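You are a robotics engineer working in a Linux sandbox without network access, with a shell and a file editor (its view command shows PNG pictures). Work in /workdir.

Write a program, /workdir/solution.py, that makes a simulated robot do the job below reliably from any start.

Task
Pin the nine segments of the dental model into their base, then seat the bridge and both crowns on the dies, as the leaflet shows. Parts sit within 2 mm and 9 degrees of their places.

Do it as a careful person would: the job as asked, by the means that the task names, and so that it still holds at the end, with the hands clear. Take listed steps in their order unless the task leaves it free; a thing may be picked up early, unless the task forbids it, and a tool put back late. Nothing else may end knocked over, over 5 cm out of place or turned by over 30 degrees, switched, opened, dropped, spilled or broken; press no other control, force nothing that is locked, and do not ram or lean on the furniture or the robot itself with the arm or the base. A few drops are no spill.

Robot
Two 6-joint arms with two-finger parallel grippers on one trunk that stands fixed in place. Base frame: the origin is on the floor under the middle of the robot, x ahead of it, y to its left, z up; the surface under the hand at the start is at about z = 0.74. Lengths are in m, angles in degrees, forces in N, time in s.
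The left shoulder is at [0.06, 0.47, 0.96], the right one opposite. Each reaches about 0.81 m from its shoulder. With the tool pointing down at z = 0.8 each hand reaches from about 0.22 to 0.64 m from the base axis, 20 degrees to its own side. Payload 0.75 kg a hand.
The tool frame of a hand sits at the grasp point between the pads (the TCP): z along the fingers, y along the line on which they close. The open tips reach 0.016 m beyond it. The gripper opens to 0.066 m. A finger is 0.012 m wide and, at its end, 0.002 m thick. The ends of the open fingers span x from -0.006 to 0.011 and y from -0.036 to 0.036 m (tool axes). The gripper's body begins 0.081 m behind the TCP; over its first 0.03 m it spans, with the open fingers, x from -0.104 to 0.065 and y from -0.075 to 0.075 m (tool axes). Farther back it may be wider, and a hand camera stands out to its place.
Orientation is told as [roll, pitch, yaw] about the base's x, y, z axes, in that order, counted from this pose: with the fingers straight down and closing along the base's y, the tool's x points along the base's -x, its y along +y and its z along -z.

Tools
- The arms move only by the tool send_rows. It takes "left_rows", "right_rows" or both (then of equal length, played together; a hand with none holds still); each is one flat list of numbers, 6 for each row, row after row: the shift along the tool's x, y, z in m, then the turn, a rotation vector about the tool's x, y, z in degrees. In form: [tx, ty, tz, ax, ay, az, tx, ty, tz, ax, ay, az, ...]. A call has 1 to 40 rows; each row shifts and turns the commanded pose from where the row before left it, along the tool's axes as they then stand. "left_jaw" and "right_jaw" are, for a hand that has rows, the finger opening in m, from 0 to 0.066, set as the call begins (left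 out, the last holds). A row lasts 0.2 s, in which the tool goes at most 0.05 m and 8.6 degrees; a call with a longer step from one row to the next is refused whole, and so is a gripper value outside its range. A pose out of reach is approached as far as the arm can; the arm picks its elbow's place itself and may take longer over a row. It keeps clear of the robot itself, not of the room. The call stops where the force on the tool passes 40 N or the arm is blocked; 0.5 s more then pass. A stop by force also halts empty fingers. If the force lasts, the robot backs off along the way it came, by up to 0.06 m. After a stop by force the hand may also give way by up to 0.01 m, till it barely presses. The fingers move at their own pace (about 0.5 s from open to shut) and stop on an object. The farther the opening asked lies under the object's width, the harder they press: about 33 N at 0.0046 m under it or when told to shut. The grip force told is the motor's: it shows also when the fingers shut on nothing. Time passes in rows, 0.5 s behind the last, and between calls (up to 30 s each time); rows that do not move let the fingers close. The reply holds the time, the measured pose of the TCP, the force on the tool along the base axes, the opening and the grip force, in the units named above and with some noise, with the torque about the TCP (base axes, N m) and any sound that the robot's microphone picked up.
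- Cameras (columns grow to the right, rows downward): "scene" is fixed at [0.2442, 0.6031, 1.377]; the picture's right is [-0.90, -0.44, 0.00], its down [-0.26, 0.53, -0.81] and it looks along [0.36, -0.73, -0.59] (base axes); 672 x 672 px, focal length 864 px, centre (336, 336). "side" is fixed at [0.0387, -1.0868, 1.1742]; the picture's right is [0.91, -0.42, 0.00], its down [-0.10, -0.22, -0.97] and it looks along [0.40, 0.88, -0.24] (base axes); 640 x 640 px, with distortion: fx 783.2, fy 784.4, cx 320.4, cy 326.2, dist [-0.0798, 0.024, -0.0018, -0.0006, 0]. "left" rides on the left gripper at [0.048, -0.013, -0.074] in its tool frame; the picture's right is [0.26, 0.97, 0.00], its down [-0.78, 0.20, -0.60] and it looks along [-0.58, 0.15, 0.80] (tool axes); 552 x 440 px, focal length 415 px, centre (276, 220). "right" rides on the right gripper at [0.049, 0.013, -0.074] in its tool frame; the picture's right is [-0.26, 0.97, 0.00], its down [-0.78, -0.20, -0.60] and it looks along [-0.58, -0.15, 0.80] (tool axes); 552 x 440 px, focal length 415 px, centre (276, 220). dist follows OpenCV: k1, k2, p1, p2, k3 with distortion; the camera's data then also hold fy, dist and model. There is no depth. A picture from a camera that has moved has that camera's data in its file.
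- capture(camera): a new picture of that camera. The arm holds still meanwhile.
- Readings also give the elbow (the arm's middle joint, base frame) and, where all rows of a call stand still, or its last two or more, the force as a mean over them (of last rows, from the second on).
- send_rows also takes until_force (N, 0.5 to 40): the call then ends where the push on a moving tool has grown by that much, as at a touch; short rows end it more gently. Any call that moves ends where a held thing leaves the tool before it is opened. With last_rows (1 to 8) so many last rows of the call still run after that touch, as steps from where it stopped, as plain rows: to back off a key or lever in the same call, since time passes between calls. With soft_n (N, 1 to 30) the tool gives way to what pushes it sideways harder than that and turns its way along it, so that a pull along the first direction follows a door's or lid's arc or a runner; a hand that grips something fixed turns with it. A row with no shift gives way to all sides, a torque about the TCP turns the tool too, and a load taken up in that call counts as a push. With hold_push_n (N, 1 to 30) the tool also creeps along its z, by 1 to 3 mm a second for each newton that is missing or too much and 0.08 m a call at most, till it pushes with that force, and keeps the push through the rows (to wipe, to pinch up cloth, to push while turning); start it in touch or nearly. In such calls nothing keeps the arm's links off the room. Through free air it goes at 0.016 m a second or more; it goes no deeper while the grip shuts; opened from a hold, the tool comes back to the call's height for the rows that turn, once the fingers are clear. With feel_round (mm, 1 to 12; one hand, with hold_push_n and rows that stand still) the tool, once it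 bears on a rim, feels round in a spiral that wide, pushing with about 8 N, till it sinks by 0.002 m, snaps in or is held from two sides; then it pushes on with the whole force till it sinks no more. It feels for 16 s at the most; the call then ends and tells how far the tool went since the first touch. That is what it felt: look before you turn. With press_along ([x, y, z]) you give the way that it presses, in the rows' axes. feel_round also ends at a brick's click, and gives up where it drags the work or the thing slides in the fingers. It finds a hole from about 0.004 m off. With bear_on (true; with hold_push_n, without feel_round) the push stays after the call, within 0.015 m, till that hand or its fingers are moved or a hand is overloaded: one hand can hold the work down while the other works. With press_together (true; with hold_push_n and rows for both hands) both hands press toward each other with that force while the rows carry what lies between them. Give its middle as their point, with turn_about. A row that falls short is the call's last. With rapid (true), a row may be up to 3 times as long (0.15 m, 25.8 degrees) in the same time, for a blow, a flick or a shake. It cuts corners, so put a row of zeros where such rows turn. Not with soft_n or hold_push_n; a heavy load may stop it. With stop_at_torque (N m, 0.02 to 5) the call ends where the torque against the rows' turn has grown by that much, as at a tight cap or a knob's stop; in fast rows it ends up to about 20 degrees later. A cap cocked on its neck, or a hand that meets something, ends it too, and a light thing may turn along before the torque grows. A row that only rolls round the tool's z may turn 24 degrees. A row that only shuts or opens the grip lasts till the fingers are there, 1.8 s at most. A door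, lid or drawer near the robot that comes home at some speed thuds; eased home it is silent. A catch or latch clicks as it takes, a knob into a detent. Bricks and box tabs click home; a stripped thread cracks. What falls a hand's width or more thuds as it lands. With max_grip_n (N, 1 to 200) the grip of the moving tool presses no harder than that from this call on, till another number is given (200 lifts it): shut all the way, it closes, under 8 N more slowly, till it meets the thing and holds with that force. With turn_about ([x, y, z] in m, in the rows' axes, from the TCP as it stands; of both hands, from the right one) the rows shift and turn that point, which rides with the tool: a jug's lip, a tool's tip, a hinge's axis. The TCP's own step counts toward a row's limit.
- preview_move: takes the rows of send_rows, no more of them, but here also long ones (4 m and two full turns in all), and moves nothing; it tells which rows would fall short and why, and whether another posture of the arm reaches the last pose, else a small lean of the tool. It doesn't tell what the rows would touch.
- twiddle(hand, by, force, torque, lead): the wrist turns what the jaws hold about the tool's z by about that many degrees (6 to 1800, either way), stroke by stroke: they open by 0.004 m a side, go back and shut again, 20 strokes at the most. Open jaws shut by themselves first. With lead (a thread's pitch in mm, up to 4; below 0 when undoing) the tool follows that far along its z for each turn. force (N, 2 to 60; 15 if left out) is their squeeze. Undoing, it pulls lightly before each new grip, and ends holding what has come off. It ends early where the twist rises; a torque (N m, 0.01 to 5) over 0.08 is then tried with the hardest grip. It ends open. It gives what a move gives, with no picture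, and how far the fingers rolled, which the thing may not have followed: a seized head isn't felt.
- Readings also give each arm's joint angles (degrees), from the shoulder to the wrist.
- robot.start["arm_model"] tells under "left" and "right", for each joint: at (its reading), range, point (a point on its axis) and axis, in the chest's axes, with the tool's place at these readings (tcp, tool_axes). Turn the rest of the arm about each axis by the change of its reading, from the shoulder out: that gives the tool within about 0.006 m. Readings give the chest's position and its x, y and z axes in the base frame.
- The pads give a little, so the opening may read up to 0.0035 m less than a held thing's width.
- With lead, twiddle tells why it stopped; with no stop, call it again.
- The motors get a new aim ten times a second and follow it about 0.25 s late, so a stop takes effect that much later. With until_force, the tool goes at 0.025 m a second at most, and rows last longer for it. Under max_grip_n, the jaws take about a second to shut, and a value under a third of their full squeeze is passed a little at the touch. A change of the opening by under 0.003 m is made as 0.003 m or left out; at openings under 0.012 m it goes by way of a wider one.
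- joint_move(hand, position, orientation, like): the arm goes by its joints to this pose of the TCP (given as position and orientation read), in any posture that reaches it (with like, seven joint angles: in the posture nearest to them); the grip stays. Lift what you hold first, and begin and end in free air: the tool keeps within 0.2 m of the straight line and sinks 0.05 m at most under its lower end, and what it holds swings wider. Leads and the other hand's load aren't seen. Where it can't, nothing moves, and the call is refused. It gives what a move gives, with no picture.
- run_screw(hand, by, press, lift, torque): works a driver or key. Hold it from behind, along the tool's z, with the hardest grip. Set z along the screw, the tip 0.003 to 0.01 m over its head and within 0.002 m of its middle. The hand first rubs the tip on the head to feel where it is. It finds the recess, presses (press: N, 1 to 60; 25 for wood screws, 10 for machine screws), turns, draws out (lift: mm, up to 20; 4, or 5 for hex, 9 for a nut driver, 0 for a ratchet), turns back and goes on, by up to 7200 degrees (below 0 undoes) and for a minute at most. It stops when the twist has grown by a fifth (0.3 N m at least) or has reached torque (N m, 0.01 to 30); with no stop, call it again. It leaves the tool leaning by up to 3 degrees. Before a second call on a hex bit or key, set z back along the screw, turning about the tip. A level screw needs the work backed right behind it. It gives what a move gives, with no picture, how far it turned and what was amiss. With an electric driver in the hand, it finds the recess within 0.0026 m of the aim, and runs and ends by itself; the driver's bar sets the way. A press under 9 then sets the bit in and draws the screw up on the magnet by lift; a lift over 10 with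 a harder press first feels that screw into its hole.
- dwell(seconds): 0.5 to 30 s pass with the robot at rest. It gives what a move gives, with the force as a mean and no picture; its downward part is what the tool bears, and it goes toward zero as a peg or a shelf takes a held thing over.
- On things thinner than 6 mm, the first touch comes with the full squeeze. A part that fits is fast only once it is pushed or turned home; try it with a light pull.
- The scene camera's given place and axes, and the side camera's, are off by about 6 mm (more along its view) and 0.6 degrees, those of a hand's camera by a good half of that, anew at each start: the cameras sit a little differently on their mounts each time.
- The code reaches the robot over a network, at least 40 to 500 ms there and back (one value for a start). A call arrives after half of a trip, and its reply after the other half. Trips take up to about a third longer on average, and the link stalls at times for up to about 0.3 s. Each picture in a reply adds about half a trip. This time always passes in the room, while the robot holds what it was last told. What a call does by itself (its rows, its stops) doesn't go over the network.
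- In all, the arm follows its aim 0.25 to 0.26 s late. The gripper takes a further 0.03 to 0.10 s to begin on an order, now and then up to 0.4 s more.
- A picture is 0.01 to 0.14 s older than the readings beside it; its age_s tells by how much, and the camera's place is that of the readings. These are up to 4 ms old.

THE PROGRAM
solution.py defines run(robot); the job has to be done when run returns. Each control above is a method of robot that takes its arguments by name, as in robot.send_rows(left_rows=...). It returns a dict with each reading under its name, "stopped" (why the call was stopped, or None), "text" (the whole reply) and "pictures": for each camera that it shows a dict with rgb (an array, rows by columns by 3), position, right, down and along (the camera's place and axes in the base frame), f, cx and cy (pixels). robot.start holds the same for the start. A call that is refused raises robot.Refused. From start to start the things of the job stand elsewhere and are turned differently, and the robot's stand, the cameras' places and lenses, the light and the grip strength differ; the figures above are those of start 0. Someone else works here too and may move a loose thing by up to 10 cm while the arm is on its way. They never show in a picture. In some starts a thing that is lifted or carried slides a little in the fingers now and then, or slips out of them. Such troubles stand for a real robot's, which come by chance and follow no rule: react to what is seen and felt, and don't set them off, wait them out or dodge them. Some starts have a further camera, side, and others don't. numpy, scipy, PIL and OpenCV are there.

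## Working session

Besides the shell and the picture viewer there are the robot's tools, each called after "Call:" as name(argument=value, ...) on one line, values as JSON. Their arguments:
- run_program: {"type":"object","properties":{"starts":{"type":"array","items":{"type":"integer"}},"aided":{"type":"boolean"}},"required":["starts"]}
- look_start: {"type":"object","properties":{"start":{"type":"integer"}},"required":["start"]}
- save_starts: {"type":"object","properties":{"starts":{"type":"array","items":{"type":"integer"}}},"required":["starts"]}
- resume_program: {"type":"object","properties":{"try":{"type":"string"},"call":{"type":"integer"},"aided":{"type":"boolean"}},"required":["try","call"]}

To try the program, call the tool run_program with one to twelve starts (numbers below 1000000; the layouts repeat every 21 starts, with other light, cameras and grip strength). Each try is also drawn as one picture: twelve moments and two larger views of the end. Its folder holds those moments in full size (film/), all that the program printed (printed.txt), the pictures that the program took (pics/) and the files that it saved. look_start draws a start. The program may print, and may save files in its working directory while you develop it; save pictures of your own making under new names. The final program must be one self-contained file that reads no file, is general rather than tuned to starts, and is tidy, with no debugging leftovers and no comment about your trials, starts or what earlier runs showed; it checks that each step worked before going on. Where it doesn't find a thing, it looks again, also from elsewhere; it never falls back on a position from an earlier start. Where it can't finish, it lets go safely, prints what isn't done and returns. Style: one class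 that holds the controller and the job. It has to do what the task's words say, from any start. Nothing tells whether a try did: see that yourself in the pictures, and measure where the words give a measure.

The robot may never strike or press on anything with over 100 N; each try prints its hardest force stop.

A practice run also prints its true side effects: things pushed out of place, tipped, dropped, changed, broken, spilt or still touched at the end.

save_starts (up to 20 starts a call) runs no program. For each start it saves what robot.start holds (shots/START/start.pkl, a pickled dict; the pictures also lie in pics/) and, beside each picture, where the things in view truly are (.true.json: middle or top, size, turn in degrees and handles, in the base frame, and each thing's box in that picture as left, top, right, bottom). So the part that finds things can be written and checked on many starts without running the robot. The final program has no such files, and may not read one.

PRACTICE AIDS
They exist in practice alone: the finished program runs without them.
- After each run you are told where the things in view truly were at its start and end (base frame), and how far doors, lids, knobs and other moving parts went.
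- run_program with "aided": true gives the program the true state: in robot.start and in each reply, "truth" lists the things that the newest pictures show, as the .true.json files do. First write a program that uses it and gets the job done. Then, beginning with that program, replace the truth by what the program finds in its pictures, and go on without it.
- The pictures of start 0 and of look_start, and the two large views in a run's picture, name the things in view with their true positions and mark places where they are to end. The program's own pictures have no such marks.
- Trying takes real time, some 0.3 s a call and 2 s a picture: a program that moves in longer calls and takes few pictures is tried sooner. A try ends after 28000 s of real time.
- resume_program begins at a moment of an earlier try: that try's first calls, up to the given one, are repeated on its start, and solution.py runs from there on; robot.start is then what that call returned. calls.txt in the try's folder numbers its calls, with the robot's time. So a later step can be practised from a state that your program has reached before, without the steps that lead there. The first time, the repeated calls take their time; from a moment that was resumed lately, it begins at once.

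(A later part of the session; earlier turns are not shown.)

```bash
cd /workdir && cat solution.py && cat wrap.py && wc -l job.py
```

```text
import sys; sys.path.insert(0,'/workdir')
from wrap import *
class T(Slipper):
    parts=tuple(n[:3] for n in PARTS); chance=dict({p:.25 for p in parts},sil=1,gol=.4,whi=.4); budget=650
def run(robot): go(robot,T)
"""dev wrapper: logs, dumps of every observe, checkpoints"""
import traceback,shutil
from dv import *
class Proxy:
    def __init__(s,robot): s.r=robot; s.n=0; s.start=robot.start; s.Refused=robot.Refused; s.log=[]; s.tilt={}; s.seen={a:(np.array(b['centre'])*1e3,b['yaw']) for a,b in truth(robot.start.get('truth') or []).items()}; s.now=None
    def __getattr__(s,k):
        def call(**kw):
            s.n+=1; r=getattr(s.r,k)(**kw); s.log.append((s.n,k,kw,{a:b for a,b in r.items() if a not in('pictures',)}))
            odd={a:b for a,b in r.items() if b and not(a in('text','t','pictures','truth','stops so far') or a.startswith(('left','right','chest')))}
            for a,b in truth(r.get('truth') or []).items():
                c=np.array(b['centre'])*1e3; o=s.seen.get(a); s.seen[a]=c,b['yaw']; s.tilt[a]=b.get('tilt')
                if o is not None and a!=s.now and (np.linalg.norm(c-o[0])>3.5 or abs((b['yaw']-o[1]+180)%360-180)>5): print('  ## moved',s.n,a,o,'->',c,b['yaw'],b.get('tilt'))
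            if odd: print('  !!',s.n,k,str(odd)[:200])
            if r.get('heard')=='crash': raise RuntimeError('Error: crash heard')
            return r
        return call
def state(j): return pickle.dumps({k:({a:b for a,b in v.items() if a not in('pictures','arm_model','truth')} if k=='reply' else v) for k,v in j.__dict__.items() if k!='robot'})
class Dev(DentalJob):
    quiet=False
    def capture(s,hand):
        p=super().capture(hand); p.n=s.robot.n; p.all_marks=[]; os.makedirs('obs',exist_ok=True)
        pickle.dump(dict(rgb=p.image.astype(np.uint8),f=p.focal,cx=p.centre[0]+.5,cy=p.centre[1]+.5),open('obs/p%03d.pkl'%p.n,'wb')); return p
    def try_places(s,name,p,places,*a):
        pickle.dump((state(s),name,[(p.n,p.hand)],(places,a)),open('obs/t%03d.pkl'%p.n,'wb')); s.quiet=True; t=time.process_time(); m,F=super().try_places(name,p,places,*a); s.quiet=False
        i=np.argsort(-m)[:4]; print('   tried c%d'%p.n,len(places),'%.0fs'%(time.process_time()-t),[(rest_of(name,F[k]),round(m[k],1)) for k in i],put(F[i[0]],SHAPES[name].middle).round(),'true',s.robot.seen.get(name)); return m,F
    def odd_spots(s,name): print('  ## searching',name,s.robot.n); yield from super().odd_spots(name)
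    def lay_down(s,name): print('  ## laying',name,s.robot.n); super().lay_down(name)
    def shown(s,names,P):
        if s.quiet: return super().shown(names,P)
        tot=0
        for p in P:
            o=s.outline(p,names); tot+=o.weights.sum()
            if len(o.points) and getattr(s,'inside',0): p.all_marks.append((o,*find_edges(p,o.pixels,o.normals,o.tints,2))); np.save('obs/c%03d.npy'%p.n,np.median(o.pixels,0))
        r=super().shown(names,P); s.share=r,tot
        if not getattr(s,'inside',0): print('   shown',names[0].split()[0],'%.2f/%d'%s.share)
        return r
    def move(s,hand,tool,learn=False):
        super().move(hand,tool,learn); e=put(s.world(hand),NIB)-put(tool,NIB); print('    m%d'%s.robot.n,hand[0],e.round(1),'%.1f'%np.degrees(np.linalg.norm(gap(tool,s.world(hand))[3:])))
    def observe(s,name,*P,**kw):
        if s.quiet: return super().observe(name,*P,**kw)
        os.makedirs('obs',exist_ok=True); s.k=getattr(s,'k',0)+1; st=state(s); t=time.process_time()
        cam=P[0].camera; A=inverse(s.world(cam))@s.world(name); s.inside=1; r=super().observe(name,*P,**kw); s.inside=0; e=gap(A,inverse(s.world(cam))@s.world(name))
        pickle.dump((st,name,[(p.n,p.hand) for p in P],kw),open('obs/%03d.pkl'%s.k,'wb'))
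        for p in P:
            p.all_marks=p.all_marks[-2:]; cv2.imwrite('obs/d%03d.jpg'%p.n,draw(p),[1,85])
        print('  o%d c%s %s %s%.2f/%d'%(s.k,'+'.join(str(p.n)+p.hand[0] for p in P),name.split()[0],'' if r else 'FAIL ',*s.share),e[:3].round(1),np.degrees(e[3:]).round(1),'%.1fs'%(time.process_time()-t),file=s.out,flush=True)
        return r
    def checkpoint(s,tag):
        open('ck_%s.pkl'%tag,'wb').write(state(s)); print('==',tag,'call',s.robot.n,'t',s.reply['t'])
    def fit(s,name,*a,**kw):
        s.checkpoint(name.split()[0]); s.robot.now=name; return super().fit(name,*a,**kw)
    def turn_support(s,name): print('  ## turning',name,s.robot.n); super().turn_support(name)
    def press(s,name): print('  ## pressing',name,s.robot.n); super().press(name)
    def command_joints(s,hand,joints):
        super().command_joints(hand,joints)
        if 'leaflet' in s.robot.seen:
            c,yaw=s.robot.seen['leaflet']; P=put(inverse(at(c[0],c[1],740,yaw)),cloud(whole_hand(s.world(hand),s.opening(hand)),5))
            d=np.maximum((P[:,2]*193-(P[:,1]+96.5)*265)/328,np.abs(P[:,0])-210).min()
            if d<min(12,getattr(s,'least',99)-2): s.least=d; print('  ## leaflet %.0f at'%d,s.robot.n,hand)
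    @property
    def out(s): return sys.stdout
def go(robot,cls=Dev,resume=None,main=None):
    R=Proxy(robot); shutil.copy('/workdir/job.py','job_used.py')
    if resume:
        j=cls.__new__(cls); j.__dict__.update(pickle.load(open(resume[0],'rb'))); j.robot=R; R.n=resume[1]
    else: j=cls(R)
    real=sys.stdout; sys.stdout=open('full.txt','w',1)
    try: (main or cls.run)(j)
    except Exception: traceback.print_exc(file=sys.stdout)
    sys.stdout=real; pickle.dump(R.log,open('calls.pkl','wb')); open('ck_end.pkl','wb').write(state(j))
    print(open('full.txt').readlines()[-1][-120:].strip(),'cpu %.0f'%time.process_time())
def load(run,k):
    st,name,P,kw=pickle.load(open(glob.glob(f'/workdir/runs/{run}/obs/{k:03d}.pkl')[0],'rb')); j=DentalJob.__new__(DentalJob); j.__dict__.update(pickle.loads(st))
    return j,name,[picture(pickle.load(open(glob.glob(f'/workdir/runs/{run}/obs/p{n:03d}.pkl')[0],'rb')),h) for n,h in P]
def go_on(robot,run,tag='end',count=1,cls=Dev,before=None):
    """resume at a checkpoint of a run and fit the next parts"""
    d=f'/workdir/runs/{run}'
    n=int(open(d+'/calls.txt').readlines()[-1].split()[0]) if tag=='end' else int([l for l in open(d+'/full.txt') if l.startswith('== '+tag+' ')][0].split()[3])
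    def main(j):
        j.__dict__.setdefault('hand','right'); j.__dict__.setdefault('mishaps',0); j.__dict__.setdefault('turned',set()); j.k=0
        if before: before(j)
        for name in [p for p in PARTS if p not in j.done][:count]:
            j.fit(name); j.assume(name,'base',PARTS[name].seat,IN_SEAT); j.done.add(name)
        print('resumed parts done')
    go(robot,cls,(f'{d}/ck_{tag}.pkl',n),main)
class Dropper(Dev):
    """drops each part once at a random spot"""
    chance,hunt,budget={},.1,900
    def note(s,reply):
        super().note(reply)
        if s.robot.n>getattr(s,'began',0)+s.budget: raise RuntimeError('Error: over budget')
    def fit(s,name):
        s.rng=np.random.default_rng(int(s.reply['t']*10)); s.todrop=s.rng.random()<s.chance.get(name[:3],0); s.began=s.robot.n
        try: super().fit(name)
        except Trouble as t: print('## FAILED',t); raise
    def pass_over(s,name,tk): print('  ## passing',name,s.robot.n); super().pass_over(name,tk)
    def carry_on(s,name,stuck):
        if not s.todrop: return super().carry_on(name,stuck)
        s.todrop=False; h=s.hand; P=s.obstacles(name)
        while 1:
            p=np.r_[s.rng.uniform(280,560),SIDE[h]*s.rng.uniform(-60,450),BENCH+s.rng.uniform(25,50)]
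            T=pose(aimed(s.rng.uniform(0,360),s.rng.uniform(-15,70)),p)
            if np.linalg.norm((P-p)[:,:2],axis=1).min()>45 and s.strain(h,[T,raised(T,60)])<3 and s.has_room(T,40,P): break
        s.travel(h,T); s.set_jaws(h,s.opening(h)+20); s.lift(h,50); s.travel(h,s.looking_at(h,p*[1,1,0]+BENCH*UP,bearing(h,p),-5,330),66); s.capture(h)
        c=s.robot.seen[name][0]; print('  ## dropped',s.robot.n,p.round(),c)
        if s.rng.random()<s.hunt or c[2]>760: s.assume(name,PARTS[name].support,PARTS[name].slot,IN_SLOT)
        else: s.assume_lying(name,at(c[0]+s.rng.normal()*6,c[1]+s.rng.normal()*6,BENCH)@rests(name)[0],10,30)
        s.checkpoint('lost'+name.split()[0])
class Some(Dropper):
    """fits only some parts, and goes on after a failure"""
    parts,budget=('pur','bar','blu','red','gre','sil','gol','whi'),700
    def run(s):
        s.prepare()
        for name in PARTS:
            if name[:3] not in s.parts: continue
            try: s.fit(name); s.assume(name,'base',PARTS[name].seat,IN_SEAT); s.done.add(name)
            except (Trouble,RuntimeError) as t:
                print('## gave up',name,t); s.began=s.robot.n
                for h in SIDE:
                    try: s.withdraw(h)
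                    except Trouble as t: print('## withdraw',t)
                if s.parent[name] in SIDE: s.assume(name,PARTS[name].support,PARTS[name].slot,IN_SLOT)
            print('## end',name,s.robot.n,s.robot.seen.get(name))
        print('done',len(s.done))
class Mover(Some):
    """puts each part of the tile down somewhere near, as it stood, and forgets about it"""
    parts=('pur','blu','red','gre','sil','gol','whi')
    def carry_on(s,name,stuck):
        if not s.todrop: return Dev.carry_on(s,name,stuck)
        s.todrop=False; h=s.hand; T0=s.world('tile')@PARTS[name].slot; others=s.things(without=[name,'tile']); P=s.obstacles(name)
        for k in range(9999):
            a=s.rng.uniform(0,6.28); T=at(*s.rng.uniform(12,100)*np.array([np.cos(a),np.sin(a),0]))@T0; pts=put(T,SHAPES[name].points[::7])
            on=covers(TILE,put(inverse(s.world('tile')),pts))
            if not on.all():
                if s.rng.random()<.85 or clearance([(s.world('tile'),TILE)],pts-6*UP)<6: continue
                T=raised(T,-6)
            tool=T@inverse(s.local[name])
            if clearance(others,pts)>12 and T[0,3]<630 and s.strain(h,[tool,raised(tool,40)])<5 and s.has_room(raised(tool,1),24,P): break
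        s.travel(h,raised(tool,20))
        for z in (8,3,1): s.move(h,raised(tool,z),learn=True)
        s.set_jaws(h,s.opening(h)+14); s.lift(h,50); s.capture(h)
        print('  ## dropped',s.robot.n,T0[:3,3].round(),s.robot.seen[name][0]); s.assume(name,'tile',PARTS[name].slot,IN_SLOT); s.lifted.discard(name)
class Twister(Some):
    """misjudges a crown's yaw, and is blind to the cusps till some stage"""
    parts=('pre','blu','gre','gol','whi'); blind=None; stage=None
    def fit(s,name):
        s.blind=None
        if name in CROWNS:
            r=np.random.default_rng(int(s.reply['t']*10)); s.blind=r.choice(['grasp','aim','enter','is_seated','is_seated']); s.err=r.choice([-1,1])*r.uniform(10,30)
            print('  ## twist',name,s.blind,round(s.err)); s.local[name]=s.local[name]@at(0,0,0,s.err)
        super().fit(name)
    def read_cusps(s,name,p):
        if s.blind and s.blind in [f.name for f in traceback.extract_stack()]: s.blind=None
        if not s.blind: print('   c%d true'%p.n,s.robot.seen[name][1],'belief %.0f'%np.degrees(np.arctan2(*s.world(name)[1::-1,0]))); return super().read_cusps(name,p)
class Far(Some):
    """drops parts far off, or close by other things"""
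    budget=600
    def tow(s,name): print('  ## towing',name,s.robot.n); super().tow(name)
    def carry_on(s,name,stuck):
        if not s.todrop: return Dev.carry_on(s,name,stuck)
        s.todrop=False; h=s.hand; P=cloud(s.things(without=[name]),2); O=s.obstacles(name); near=s.rng.random()<.35
        for k in range(99999):
            p=np.r_[s.rng.uniform(280,650),SIDE[h]*s.rng.uniform(-60,400),BENCH+s.rng.uniform(22,36)]
            T=pose(aimed(s.rng.uniform(0,360),s.rng.uniform(-15,70)),p); d=np.linalg.norm((P-p)[:,:2],axis=1).min()
            if not(18<d<28 if near else d>35 and np.linalg.norm((p-shoulder(nearer_hand(p)))[:2])>610): continue
            c,yaw=s.robot.seen.get('leaflet',(np.array([710,0,0]),-90))
            if put(inverse(at(c[0],c[1],740,yaw)),p)[1]>-96.5-35: continue
            if s.strain(h,[T,raised(T,60)])<8 and s.has_room(T,40,P): break
        s.travel(h,T); s.set_jaws(h,s.opening(h)+20); s.lift(h,50); s.travel(h,s.looking_at(h,p*[1,1,0]+BENCH*UP,bearing(h,p),-5,330),66); s.capture(h)
        c=s.robot.seen[name][0]; print('  ## dropped',s.robot.n,'near' if near else 'far',p.round(),c)
        if c[2]>760: s.assume(name,PARTS[name].support,PARTS[name].slot,IN_SLOT)
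        else: s.assume_lying(name,at(c[0]+s.rng.normal()*6,c[1]+s.rng.normal()*6,BENCH)@rests(name)[0],10,30)
class Slipper(Some):
    """lets a part fall while it is lifted, carried or aimed"""
    budget=750; stages=(.35,.45,.2); left=None
    def tow(s,name): print('  ## towing',name,s.robot.n); super().tow(name)
    def fit(s,name):
        s.left=None; s.part=name; super().fit(name)
    def carry_on(s,name,stuck): return Dev.carry_on(s,name,stuck)
    def match_bridge(s,p,places):
        pickle.dump((state(s),BRIDGE,[(p.n,p.hand)],(places,())),open('obs/b%03d.pkl'%p.n,'wb')); m,F=super().match_bridge(p,places); T=F[m.argmax()]
        print('   matched c%d r%d yaw %.0f m%.0f'%(p.n,settle(BRIDGE,T)[0],np.degrees(np.arctan2(T[1,0],T[0,0])),m.max()),'true',s.robot.seen.get(BRIDGE),s.robot.tilt.get(BRIDGE)); return m,F
    def command_joints(s,hand,joints):
        super().command_joints(hand,joints); name=getattr(s,'part',None)
        if name and s.todrop and s.parent[name]==hand:
            if s.left is None: s.left=s.rng.choice(['lift','travel','aim'],p=s.stages if name!=BRIDGE else (0,1,0))
            F=[f.name for f in traceback.extract_stack()]
            if s.left in F and s.rng.random()<.6 or 'aim' in F:
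                s.todrop=False; s.set_jaws(hand,s.opening(hand)+12); s.shut(hand,FIRM); print('  ## dropped',s.robot.n,put(s.world(name),SHAPES[name].middle).round(),'opening',s.opening(hand))
                raise Trouble('a move was stopped (let go)')
2057 job.py
```

Call:
run_program(starts=[153,154,155,156,157,158], aided=true)

```text
start 153: the program ran to its end; ended at 2376 s after 1747 calls; force stops 0; side effects: none; picture: runs/071_start153/film.png
truly, at the start (base frame, m): front teeth segment middle [0.405, 0.154, 0.768], turned -79.0 degrees; canine segment middle [0.411, 0.108, 0.768], turned -79.0 degrees; premolar segment middle [0.397, -0.096, 0.768], turned -71.0 degrees; blue die middle [0.432, -0.2, 0.767], turned -71.0 degrees; green die middle [0.418, 0.074, 0.767], turned -79.0 degrees; purple die middle [0.408, -0.13, 0.767], turned -71.0 degrees; bare ridge segment middle [0.443, -0.232, 0.763], turned -71.0 degrees; red die middle [0.393, 0.201, 0.767], turned -79.0 degrees; back molar segment middle [0.42, -0.164, 0.767], turned -71.0 degrees; gold crown middle [0.564, -0.168, 0.75], turned -115.0 degrees; white crown middle [0.525, -0.249, 0.75], turned -115.0 degrees; silver bridge middle [0.545, -0.209, 0.75], turned -25.0 degrees; die stand middle [0.406, 0.138, 0.751], turned -79.0 degrees; die stand middle [0.42, -0.164, 0.751], turned -71.0 degrees; mixing tile middle [0.544, -0.209, 0.743], turned -115.0 degrees
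truly, at the end (base frame, m): front teeth segment middle [0.517, -0.034, 0.79], turned -75.0 degrees; canine segment middle [0.523, -0.014, 0.79], turned -143.0 degrees; premolar segment middle [0.533, -0.009, 0.79], turned -159.0 degrees; blue die middle [0.546, -0.004, 0.789], turned -167.0 degrees; green die middle [0.558, -0.003, 0.789], turned -177.0 degrees; purple die middle [0.53, -0.05, 0.789], turned -27.0 degrees; bare ridge segment middle [0.537, -0.053, 0.785], turned -20.0 degrees; red die middle [0.546, -0.056, 0.789], turned -12.0 degrees; back molar segment middle [0.56, -0.058, 0.789], turned -4.0 degrees; gold crown middle [0.551, -0.004, 0.809], turned -168.0 degrees; white crown middle [0.685, -0.027, 0.745], turned 129.0 degrees; silver bridge middle [0.538, -0.053, 0.803], turned -19.0 degrees; die stand middle [0.418, -0.164, 0.751], turned -70.0 degrees; die stand middle [0.405, 0.138, 0.751], turned -79.0 degrees; mixing tile middle [0.544, -0.209, 0.743], turned -115.0 degrees
done 10 cpu 839

start 154: the program ran to its end; ended at 3270 s after 2716 calls; force stops 0; side effects: none; picture: runs/071_start154/film.png
truly, at the start (base frame, m): front teeth segment middle [0.42, 0.182, 0.768], turned -96.0 degrees; canine segment middle [0.412, 0.136, 0.768], turned -96.0 degrees; premolar segment middle [0.5, -0.164, 0.768], turned -110.0 degrees; blue die middle [0.462, -0.267, 0.767], turned -110.0 degrees; green die middle [0.409, 0.101, 0.767], turned -96.0 degrees; purple die middle [0.487, -0.198, 0.767], turned -110.0 degrees; bare ridge segment middle [0.45, -0.299, 0.763], turned -110.0 degrees; red die middle [0.422, 0.231, 0.767], turned -96.0 degrees; back molar segment middle [0.475, -0.232, 0.767],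 turned -110.0 degrees; gold crown middle [0.584, -0.209, 0.75], turned -85.0 degrees; white crown middle [0.592, -0.299, 0.75], turned -85.0 degrees; silver bridge middle [0.589, -0.254, 0.75], turned 5.0 degrees; die stand middle [0.416, 0.166, 0.751], turned -96.0 degrees; die stand middle [0.475, -0.231, 0.751], turned -110.0 degrees; mixing tile middle [0.588, -0.254, 0.743], turned -85.0 degrees
truly, at the end (base frame, m): front teeth segment middle [0.517, -0.033, 0.79], turned -75.0 degrees; canine segment middle [0.523, -0.015, 0.79], turned -144.0 degrees; premolar segment middle [0.533, -0.009, 0.79], turned -157.0 degrees; blue die middle [0.546, -0.005, 0.789], turned -168.0 degrees; green die middle [0.558, -0.003, 0.789], turned -176.0 degrees; purple die middle [0.529, -0.05, 0.789], turned -27.0 degrees; bare ridge segment middle [0.537, -0.053, 0.785], turned -19.0 degrees; red die middle [0.546, -0.056, 0.789], turned -12.0 degrees; back molar segment middle [0.56, -0.058, 0.789], turned -5.0 degrees; gold crown middle [0.546, -0.005, 0.803], turned -166.0 degrees; white crown middle [0.557, -0.003, 0.803], turned 94.0 degrees; silver bridge middle [0.538, -0.053, 0.803], turned -19.0 degrees; leaflet middle [0.75, 0.11, 0.873], turned -107.0 degrees; die stand middle [0.415, 0.166, 0.751], turned -96.0 degrees; die stand middle [0.474, -0.232, 0.751], turned -110.0 degrees; mixing tile middle [0.588, -0.254, 0.743], turned -85.0 degrees
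done 12 cpu 834

start 155: the program ran to its end; ended at 1833 s after 1533 calls; force stops 1, the hardest at 40 N; side effects: none; picture: runs/071_start155/film.png
truly, at the start (base frame, m): front teeth segment middle [0.532, 0.205, 0.768], turned -107.0 degrees; canine segment middle [0.515, 0.161, 0.768], turned -107.0 degrees; premolar segment middle [0.433, -0.046, 0.768], turned -85.0 degrees; blue die middle [0.442, -0.156, 0.767], turned -85.0 degrees; green die middle [0.505, 0.128, 0.767], turned -107.0 degrees; purple die middle [0.436, -0.082, 0.767], turned -85.0 degrees; bare ridge segment middle [0.445, -0.189, 0.763], turned -85.0 degrees; red die middle [0.544, 0.252, 0.767], turned -107.0 degrees; back molar segment middle [0.439, -0.118, 0.767], turned -85.0 degrees; gold crown middle [0.512, -0.218, 0.75], turned -87.0 degrees; white crown middle [0.517, -0.308, 0.75], turned -87.0 degrees; silver bridge middle [0.516, -0.263, 0.75], turned 3.0 degrees; die stand middle [0.439, -0.118, 0.751], turned -85.0 degrees; mixing tile middle [0.515, -0.263, 0.743], turned -87.0 degrees; die stand middle [0.524, 0.19, 0.751], turned -107.0 degrees
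truly, at the end (base frame, m): front teeth segment middle [0.517, -0.033, 0.79], turned -75.0 degrees; canine segment middle [0.523, -0.014, 0.79], turned -144.0 degrees; premolar segment middle [0.533, -0.009, 0.79], turned -158.0 degrees; blue die middle [0.546, -0.004, 0.789], turned -168.0 degrees; green die middle [0.558, -0.002, 0.789], turned -176.0 degrees; purple die middle [0.53, -0.05, 0.789], turned -27.0 degrees; bare ridge segment middle [0.537, -0.053, 0.785], turned -20.0 degrees; red die middle [0.546, -0.056, 0.789], turned -12.0 degrees; back molar segment middle [0.56, -0.058, 0.789], turned -4.0 degrees; gold crown middle [0.359, -0.242, 0.745], turned -79.0 degrees; white crown middle [0.557, -0.003, 0.803], turned -175.0 degrees; silver bridge middle [0.538, -0.053, 0.803], turned -19.0 degrees; die stand middle [0.524, 0.19, 0.751], turned -107.0 degrees; die stand middle [0.439, -0.118, 0.751], turned -85.0 degrees; leaflet middle [0.768, 0.004, 0.873], turned -95.0 degrees; mixing tile middle [0.515, -0.263, 0.743], turned -87.0 degrees
done 11 cpu 469

start 156: the program ran to its end; ended at 1867 s after 1457 calls; force stops 0; side effects: none; picture: runs/071_start156/film.png
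truly, at the start (base frame, m): front teeth segment middle [0.444, 0.137, 0.768], turned -55.0 degrees; canine segment middle [0.468, 0.097, 0.768], turned -55.0 degrees; premolar segment middle [0.393, -0.132, 0.768], turned -66.0 degrees; blue die middle [0.437, -0.232, 0.767], turned -66.0 degrees; green die middle [0.488, 0.069, 0.767], turned -55.0 degrees; purple die middle [0.407, -0.164, 0.767], turned -66.0 degrees; bare ridge segment middle [0.45, -0.263, 0.763], turned -66.0 degrees; red die middle [0.414, 0.175, 0.767], turned -55.0 degrees; back molar segment middle [0.422, -0.197, 0.767], turned -66.0 degrees; gold crown middle [0.596, -0.22, 0.75], turned -100.0 degrees; white crown middle [0.58, -0.308, 0.75], turned -100.0 degrees; silver bridge middle [0.589, -0.264, 0.75], turned -10.0 degrees; die stand middle [0.451, 0.122, 0.751], turned -55.0 degrees; die stand middle [0.422, -0.197, 0.751], turned -66.0 degrees; mixing tile middle [0.588, -0.264, 0.743], turned -100.0 degrees
truly, at the end (base frame, m): front teeth segment middle [0.517, -0.034, 0.79], turned -75.0 degrees; canine segment middle [0.523, -0.014, 0.79], turned -143.0 degrees; premolar segment middle [0.533, -0.009, 0.79], turned -157.0 degrees; blue die middle [0.546, -0.004, 0.789], turned -168.0 degrees; green die middle [0.558, -0.003, 0.789], turned -176.0 degrees; purple die middle [0.53, -0.05, 0.789], turned -27.0 degrees; bare ridge segment middle [0.537, -0.053, 0.785], turned -20.0 degrees; red die middle [0.546, -0.056, 0.789], turned -13.0 degrees; back molar segment middle [0.56, -0.058, 0.789], turned -2.0 degrees; gold crown middle [0.546, -0.004, 0.803], turned -169.0 degrees; white crown middle [0.557, -0.003, 0.803], turned -173.0 degrees; silver bridge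 middle [0.539, -0.053, 0.803], turned -20.0 degrees; die stand middle [0.451, 0.122, 0.751], turned -55.0 degrees; leaflet middle [0.781, -0.105, 0.873], turned -100.0 degrees; die stand middle [0.421, -0.198, 0.751], turned -66.0 degrees; mixing tile middle [0.588, -0.264, 0.743], turned -100.0 degrees
done 12 cpu 220

start 157: the program ran to its end; ended at 2134 s after 1920 calls; force stops 0; side effects: none; picture: runs/071_start157/film.png
truly, at the start (base frame, m): front teeth segment middle [0.464, 0.138, 0.768], turned -102.0 degrees; canine segment middle [0.451, 0.093, 0.768], turned -102.0 degrees; premolar segment middle [0.498, -0.162, 0.768], turned -118.0 degrees; blue die middle [0.447, -0.259, 0.767], turned -118.0 degrees; green die middle [0.443, 0.059, 0.767], turned -102.0 degrees; purple die middle [0.481, -0.193, 0.767], turned -118.0 degrees; bare ridge segment middle [0.431, -0.288, 0.763], turned -118.0 degrees; red die middle [0.471, 0.186, 0.767], turned -102.0 degrees; back molar segment middle [0.464, -0.225, 0.767], turned -118.0 degrees; gold crown middle [0.593, -0.207, 0.75], turned -84.0 degrees; white crown middle [0.602, -0.297, 0.75], turned -84.0 degrees; silver bridge middle [0.599, -0.252, 0.75], turned 6.0 degrees; die stand middle [0.458, 0.123, 0.751], turned -102.0 degrees; die stand middle [0.465, -0.225, 0.751], turned -118.0 degrees; mixing tile middle [0.598, -0.252, 0.743], turned -84.0 degrees
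truly, at the end (base frame, m): front teeth segment middle [0.517, -0.033, 0.79], turned -75.0 degrees; canine segment middle [0.523, -0.014, 0.79], turned -143.0 degrees; premolar segment middle [0.533, -0.009, 0.79], turned -157.0 degrees; blue die middle [0.546, -0.005, 0.789], turned -168.0 degrees; green die middle [0.559, -0.003, 0.789], turned -175.0 degrees; purple die middle [0.53, -0.05, 0.789], turned -27.0 degrees; bare ridge segment middle [0.537, -0.053, 0.785], turned -19.0 degrees; red die middle [0.546, -0.056, 0.789], turned -12.0 degrees; back molar segment middle [0.56, -0.058, 0.789], turned -4.0 degrees; gold crown middle [0.546, -0.005, 0.803], turned -167.0 degrees; white crown middle [0.558, -0.003, 0.803], turned -176.0 degrees; silver bridge middle [0.539, -0.053, 0.803], turned -19.0 degrees; die stand middle [0.458, 0.122, 0.751], turned -102.0 degrees; leaflet middle [0.769, -0.104, 0.873], turned -86.0 degrees; die stand middle [0.464, -0.226, 0.751], turned -118.0 degrees; mixing tile middle [0.598, -0.252, 0.743], turned -84.0 degrees
done 12 cpu 431

start 158: the program ran to its end; ended at 4271 s after 2639 calls; force stops 0; side effects: none; picture: runs/071_start158/film.png
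truly, at the start (base frame, m): front teeth segment middle [0.536, 0.199, 0.768], turned -53.0 degrees; canine segment middle [0.561, 0.16, 0.768], turned -53.0 degrees; premolar segment middle [0.417, -0.104, 0.768], turned -85.0 degrees; blue die middle [0.426, -0.213, 0.767], turned -85.0 degrees; green die middle [0.582, 0.133, 0.767], turned -53.0 degrees; purple die middle [0.42, -0.139, 0.767], turned -85.0 degrees; bare ridge segment middle [0.429, -0.246, 0.763], turned -85.0 degrees; red die middle [0.504, 0.237, 0.767], turned -53.0 degrees; back molar segment middle [0.423, -0.175, 0.767], turned -85.0 degrees; gold crown middle [0.513, -0.133, 0.75], turned -66.0 degrees; white crown middle [0.55, -0.215, 0.75], turned -66.0 degrees; silver bridge middle [0.532, -0.174, 0.75], turned 24.0 degrees; die stand middle [0.423, -0.175, 0.751], turned -85.0 degrees; mixing tile middle [0.531, -0.174, 0.743], turned -66.0 degrees; die stand middle [0.543, 0.185, 0.751], turned -53.0 degrees
truly, at the end (base frame, m): front teeth segment middle [0.517, -0.034, 0.79], turned -75.0 degrees; canine segment middle [0.523, -0.015, 0.79], turned -141.0 degrees; premolar segment middle [0.533, -0.009, 0.79], turned -157.0 degrees; blue die middle [0.546, -0.005, 0.789], turned -168.0 degrees; green die middle [0.558, -0.003, 0.789], turned -176.0 degrees; purple die middle [0.53, -0.05, 0.789], turned -26.0 degrees; bare ridge segment middle [0.537, -0.053, 0.785], turned -21.0 degrees; red die middle [0.554, -0.025, 0.789], turned -53.0 degrees; back molar segment middle [0.613, -0.018, 0.748], turned -160.0 degrees; gold crown middle [0.546, -0.005, 0.803], turned -79.0 degrees; white crown middle [0.557, -0.003, 0.803], turned -177.0 degrees; silver bridge middle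 [0.543, -0.04, 0.788], turned -37.0 degrees; die stand middle [0.523, 0.204, 0.751], turned -73.0 degrees; mixing tile middle [0.531, -0.197, 0.743], turned -76.0 degrees; die stand middle [0.423, -0.176, 0.751], turned -85.0 degrees; leaflet middle [0.773, 0.103, 0.873], turned -79.0 degrees
done 9 cpu 1588
```

```bash
cd /workdir && for s in 153 154 155 156 157 158; do echo "=== $s"; grep -E "## (dropped|gave|end|FAILED)" runs/071_start$s/full.txt | awk '/dropped/{d=1;print;next} /gave|FAILED/{print;next} /## end/{if(d)print; d=0}' | cut -c1-150; done
```

```text
=== 153
  ## dropped 160 [412. 105. 802.] opening 0.0
## end canine segment 229 (array([523., -14., 790.]), -143.0)
  ## dropped 348 [395. -98. 845.] opening 0.0
## end premolar segment 419 (array([533.,  -9., 790.]), -157.0)
  ## dropped 938 [ 547. -211.  834.] opening 0.0
## end silver bridge 1017 (array([538., -53., 803.]), -19.0)
  ## dropped 1070 [550.  -8. 823.] opening 0.0
## FAILED the gold crown could not be fitted
## gave up gold crown the gold crown could not be fitted
## end gold crown 1366 (array([551.,  -4., 809.]), -168.0)
  ## dropped 1414 [557.  -4. 829.] opening 0.0
## FAILED the white crown could not be fitted
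## gave up white crown the white crown could not be fitted
## end white crown 1747 (array([685., -27., 745.]), 129.0)
=== 154
  ## dropped 192 [407. 130. 844.] opening 0.0
## end canine segment 482 (array([523., -14., 790.]), -143.0)
  ## dropped 521 [525. -57. 824.] opening 0.0
## end purple die 1038 (array([530., -50., 789.]), -26.0)
  ## dropped 1215 [ 459. -271.  842.] opening 0.0
## end blue die 1438 (array([546.,  -5., 789.]), -168.0)
  ## dropped 1553 [401.  96. 842.] opening 0.0
## end green die 1777 (array([559.,  -3., 789.]), -176.0)
  ## dropped 1907 [ 584. -259.  831.] opening 0.0
## end silver bridge 2030 (array([538., -53., 803.]), -19.0)
  ## dropped 2058 [ 575. -213.  762.] opening 0.0
## end gold crown 2135 (array([546.,  -5., 803.]), -166.0)
  ## dropped 2194 [556.  -5. 823.] opening 0.0
## end white crown 2716 (array([557.,  -3., 803.]), 94.0)
=== 155
  ## dropped 717 [ 519. -262.  833.] opening 0.0
## end silver bridge 788 (array([538., -53., 803.]), -19.0)
  ## dropped 838 [550.  -4. 818.] opening 0.0
## gave up gold crown Error: over budget
## end gold crown 1457 (array([ 359., -242.,  745.]), -79.0)
=== 156
  ## dropped 72 [443. 133. 783.] opening 0.0
## end front teeth segment 151 (array([517., -33., 790.]), -75.0)
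  ## dropped 1151 [ 585. -266.  833.] opening 0.0
## end silver bridge 1214 (array([539., -53., 803.]), -20.0)
  ## dropped 1254 [ 592. -224.  835.] opening 0.0
## end gold crown 1328 (array([546.,  -5., 803.]), -170.0)
  ## dropped 1388 [ 577. -312.  833.] opening 0.0
## end white crown 1457 (array([557.,  -3., 803.]), -173.0)
=== 157
  ## dropped 94 [509. -37. 818.] opening 0.0
## end front teeth segment 287 (array([518., -34., 790.]), -75.0)
  ## dropped 1156 [ 462. -224.  844.] opening 0.0
## end back molar segment 1627 (array([560., -58., 789.]), -4.0)
  ## dropped 1683 [ 595. -256.  834.] opening 0.0
## end silver bridge 1747 (array([539., -53., 803.]), -19.0)
=== 158
  ## dropped 301 [ 424. -137.  800.] opening 0.0
## end purple die 544 (array([530., -50., 789.]), -26.0)
  ## dropped 835 [549. -53. 809.] opening 0.0
## FAILED the red die could not be fitted
## gave up red die the red die could not be fitted
## end red die 1028 (array([553., -28., 789.]), -48.0)
  ## dropped 1254 [565. -59. 817.] opening 0.0
## FAILED the back molar segment could not be fitted
## gave up back molar segment the back molar segment could not be fitted
## end back molar segment 1454 (array([613., -18., 748.]), -160.0)
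  ## dropped 1491 [ 539. -119.  830.] opening 0.0
## FAILED the silver bridge could not be fitted
## gave up silver bridge the silver bridge could not be fitted
## end silver bridge 2019 (array([543., -40., 788.]), -37.0)
  ## dropped 2084 [544.  -3. 828.] opening 0.0
## end gold crown 2516 (array([546.,  -5., 803.]), -79.0)
  ## dropped 2568 [ 545. -239.  780.] opening 0.0
## end white crown 2639 (array([557.,  -3., 803.]), -177.0)
```

```bash
cd /workdir && f(){ awk -v a="$2" -v b="$3" '$0~"^== "a{p=1} p{print} $0~"## end "a{exit}' runs/071_start$1/full.txt | grep -v "^    m\|^  o[0-9]" | cut -c1-170 | head -${3:-60}; }; echo 153 gold; f 153 gold 45; echo; echo 158 red; f 158 red 45
```

```text
153 gold
== gold call 1017 t 1075.3
   shown gold 0.94/38
   cusps 0 0.9461929 0.9461929
   cost 1.4744031147368517
   plan right 1.4744031147368517 None 10.10115741618906 [np.float64(99.0), np.float64(35.0)] [np.float64(47.0), np.float64(35.0)]
   shown gold 0.96/71
   shown gold 0.88/73
   shown gold 0.92/73
   grip miss [-0.96 -0.23  0.31]
   shown gold 0.87/73
   grip miss [ 0.03  0.01 -1.09]
   shown gold 0.94/73
   grip miss [0.67 0.12 0.33]
   width 9.5 10.10115741618906 0
   cusps 0 0.78929853 0.78929853
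   carry 1.719676245186414 inf
   cusps -1 0.8279508 0.82410926
   at seat [-1.3  -2.63 26.91] [-0.29 -0.35 -0.06]
  ## dropped 1070 [550.  -8. 823.] opening 0.0
Trying again: a move was stopped (let go).
   shown gold 0.00/38
   shown gold 0.00/38
   shown gold 0.22/29
   tried c1104 258 46s [(None, np.float64(-2.2)), (None, np.float64(-2.3)), (None, np.float64(-3.7)), (None, np.float64(-4.4))] [ 549. -151.  750.] true (array([551.,  -4
   tried c1107 45 12s [(np.int64(1), np.float64(-3.7)), (np.int64(1), np.float64(-4.3)), (np.int64(1), np.float64(-4.5)), (np.int64(1), np.float64(-4.6))] [ 549. -148.  7
   tried c1111 258 42s [(None, np.float64(-3.1)), (None, np.float64(-3.2)), (None, np.float64(-4.4)), (None, np.float64(-4.5))] [ 467. -135.  744.] true (array([551.,  -4
   tried c1114 45 12s [(np.int64(17), np.float64(-5.2)), (np.int64(17), np.float64(-5.8)), (np.int64(17), np.float64(-7.4)), (None, np.float64(-7.5))] [ 443. -141.  745.]
  ## searching gold crown 1114
   odd [432.  38. 745.] 0.07062523
   tried c1191 45 8s [(np.int64(1), np.float64(-7.8)), (np.int64(17), np.float64(-9.4)), (None, np.float64(-10.1)), (np.int64(17), np.float64(-10.3))] [444.  50. 744.] tr
   odd [388. -74. 745.] 0.059595544
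   tried c1196 45 8s [(np.int64(1), np.float64(-10.2)), (np.int64(1), np.float64(-10.3)), (np.int64(1), np.float64(-10.6)), (np.int64(1), np.float64(-10.7))] [403. -76. 7
   odd [ 448. -264.  745.] 0.058041446
   tried c1202 45 8s [(np.int64(1), np.float64(-9.8)), (np.int64(1), np.float64(-9.9)), (np.int64(1), np.float64(-10.2)), (np.int64(1), np.float64(-10.4))] [ 461. -247.  
   odd [388. 230. 745.] 0.05309255
   tried c1206 45 8s [(np.int64(1), np.float64(-11.0)), (np.int64(1), np.float64(-11.2)), (np.int64(1), np.float64(-11.4)), (np.int64(1), np.float64(-11.6))] [370. 218. 7
   odd [558. -92. 745.] 0.03709013
   tried c1212 45 8s [(np.int64(1), np.float64(-21.0)), (np.int64(1), np.float64(-21.1)), (np.int64(1), np.float64(-21.5)), (np.int64(1), np.float64(-21.5))] [555. -73. 7
Trying again: the gold crown is nowhere to be seen.
   shown gold 0.00/38
   shown gold 0.00/38
   shown gold 0.51/29
   tried c1255 258 34s [(None, np.float64(-0.6)), (None, np.float64(-1.2)), (None, np.float64(-1.7)), (None, np.float64(-3.5))] [ 550. -152.  750.] true (array([551.,  -4
   tried c1258 45 8s [(np.int64(1), np.float64(-19.9)), (np.int64(1), np.float64(-20.0)), (np.int64(1), np.float64(-20.1)), (np.int64(1), np.float64(-20.1))] [ 551. -149.
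   tried c1262 258 36s [(None, np.float64(-3.5)), (None, np.float64(-3.7)), (None, np.float64(-4.1)), (None, np.float64(-5.0))] [ 468. -122.  744.] true (array([551.,  -4

158 red
== red call 789 t 944.6
   shown red 0.83/83
   cost 2.7880790909080706
   plan left 2.7880790909080706 None 6.415658484533143 [np.float64(-88.0), np.float64(45.0)] [np.float64(-47.0), np.float64(45.0)]
   shown red 0.92/119
   shown red 0.85/118
   shown red 0.82/118
   grip miss [0.1  0.06 0.06]
   width 6.1000000000000005 6.415658484533143 0
   carry 2.9260845560908564 inf
   at seat [ 2.46  4.13 29.29] [ 0.63  1.74 -0.36]
  ## dropped 835 [549. -53. 809.] opening 0.0
Trying again: a move was stopped (let go).
   shown red 0.00/85
   shown red 0.00/85
   shown red 0.00/63
  ## searching red die 863
   odd [550.  -32.  788.7] 0.090882815
   tried c943 60 15s [(np.int64(0), np.float64(20.6)), (np.int64(0), np.float64(17.9)), (np.int64(0), np.float64(13.5)), (np.int64(1), np.float64(13.5))] [556. -27. 789.]
   tried c948 8 2s [(np.int64(0), np.float64(31.3)), (np.int64(0), np.float64(30.2)), (np.int64(2), np.float64(16.7)), (np.int64(2), np.float64(16.4))] [555. -25. 789.] t
   cost inf
  ## towing red die 948
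Trying again: there is no way to hold the red die.
   tried c952 60 17s [(np.int64(0), np.float64(35.7)), (np.int64(0), np.float64(35.5)), (np.int64(0), np.float64(35.3)), (np.int64(2), np.float64(24.9))] [555. -25. 789.]
   tried c958 8 2s [(np.int64(0), np.float64(15.4)), (np.int64(0), np.float64(14.8)), (np.int64(3), np.float64(3.5)), (np.int64(1), np.float64(0.2))] [557. -25. 789.] tru
   cost inf
  ## towing red die 958
Trying again: there is no way to hold the red die.
   tried c964 60 15s [(np.int64(0), np.float64(34.5)), (np.int64(0), np.float64(33.8)), (np.int64(0), np.float64(16.7)), (np.int64(1), np.float64(15.6))] [554. -25. 789.]
   tried c969 8 2s [(np.int64(0), np.float64(17.0)), (np.int64(0), np.float64(16.7)), (np.int64(2), np.float64(6.8)), (np.int64(2), np.float64(5.8))] [556. -25. 789.] tru
   cost inf
  ## towing red die 969
Trying again: there is no way to hold the red die.
   tried c974 60 17s [(np.int64(0), np.float64(32.5)), (np.int64(0), np.float64(32.1)), (np.int64(0), np.float64(31.5)), (np.int64(1), np.float64(22.2))] [555. -26. 789.]
   tried c979 8 2s [(np.int64(0), np.float64(35.5)), (np.int64(0), np.float64(34.6)), (np.int64(2), np.float64(17.9)), (np.int64(2), np.float64(13.9))] [555. -24. 789.] t
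   cost inf
  ## towing red die 979
Trying again: there is no way to hold the red die.
   tried c983 60 16s [(np.int64(0), np.float64(39.1)), (np.int64(0), np.float64(37.6)), (np.int64(0), np.float64(36.0)), (np.int64(1), np.float64(26.0))] [555. -25. 789.]
   tried c988 8 2s [(np.int64(0), np.float64(16.5)), (np.int64(0), np.float64(15.9)), (np.int64(3), np.float64(5.7)), (np.int64(1), np.float64(4.8))] [556. -25. 789.] tru
   cost inf
  ## towing red die 988
Trying again: there is no way to hold the red die.
   tried c994 60 14s [(np.int64(0), np.float64(35.4)), (np.int64(0), np.float64(34.2)), (np.int64(0), np.float64(34.0)), (np.int64(1), np.float64(15.8))] [554. -25. 789.]
   tried c999 8 1s [(np.int64(0), np.float64(22.4)), (np.int64(0), np.float64(21.7)), (np.int64(1), np.float64(2.7)), (np.int64(3), np.float64(1.4))] [556. -26. 789.] tru
```

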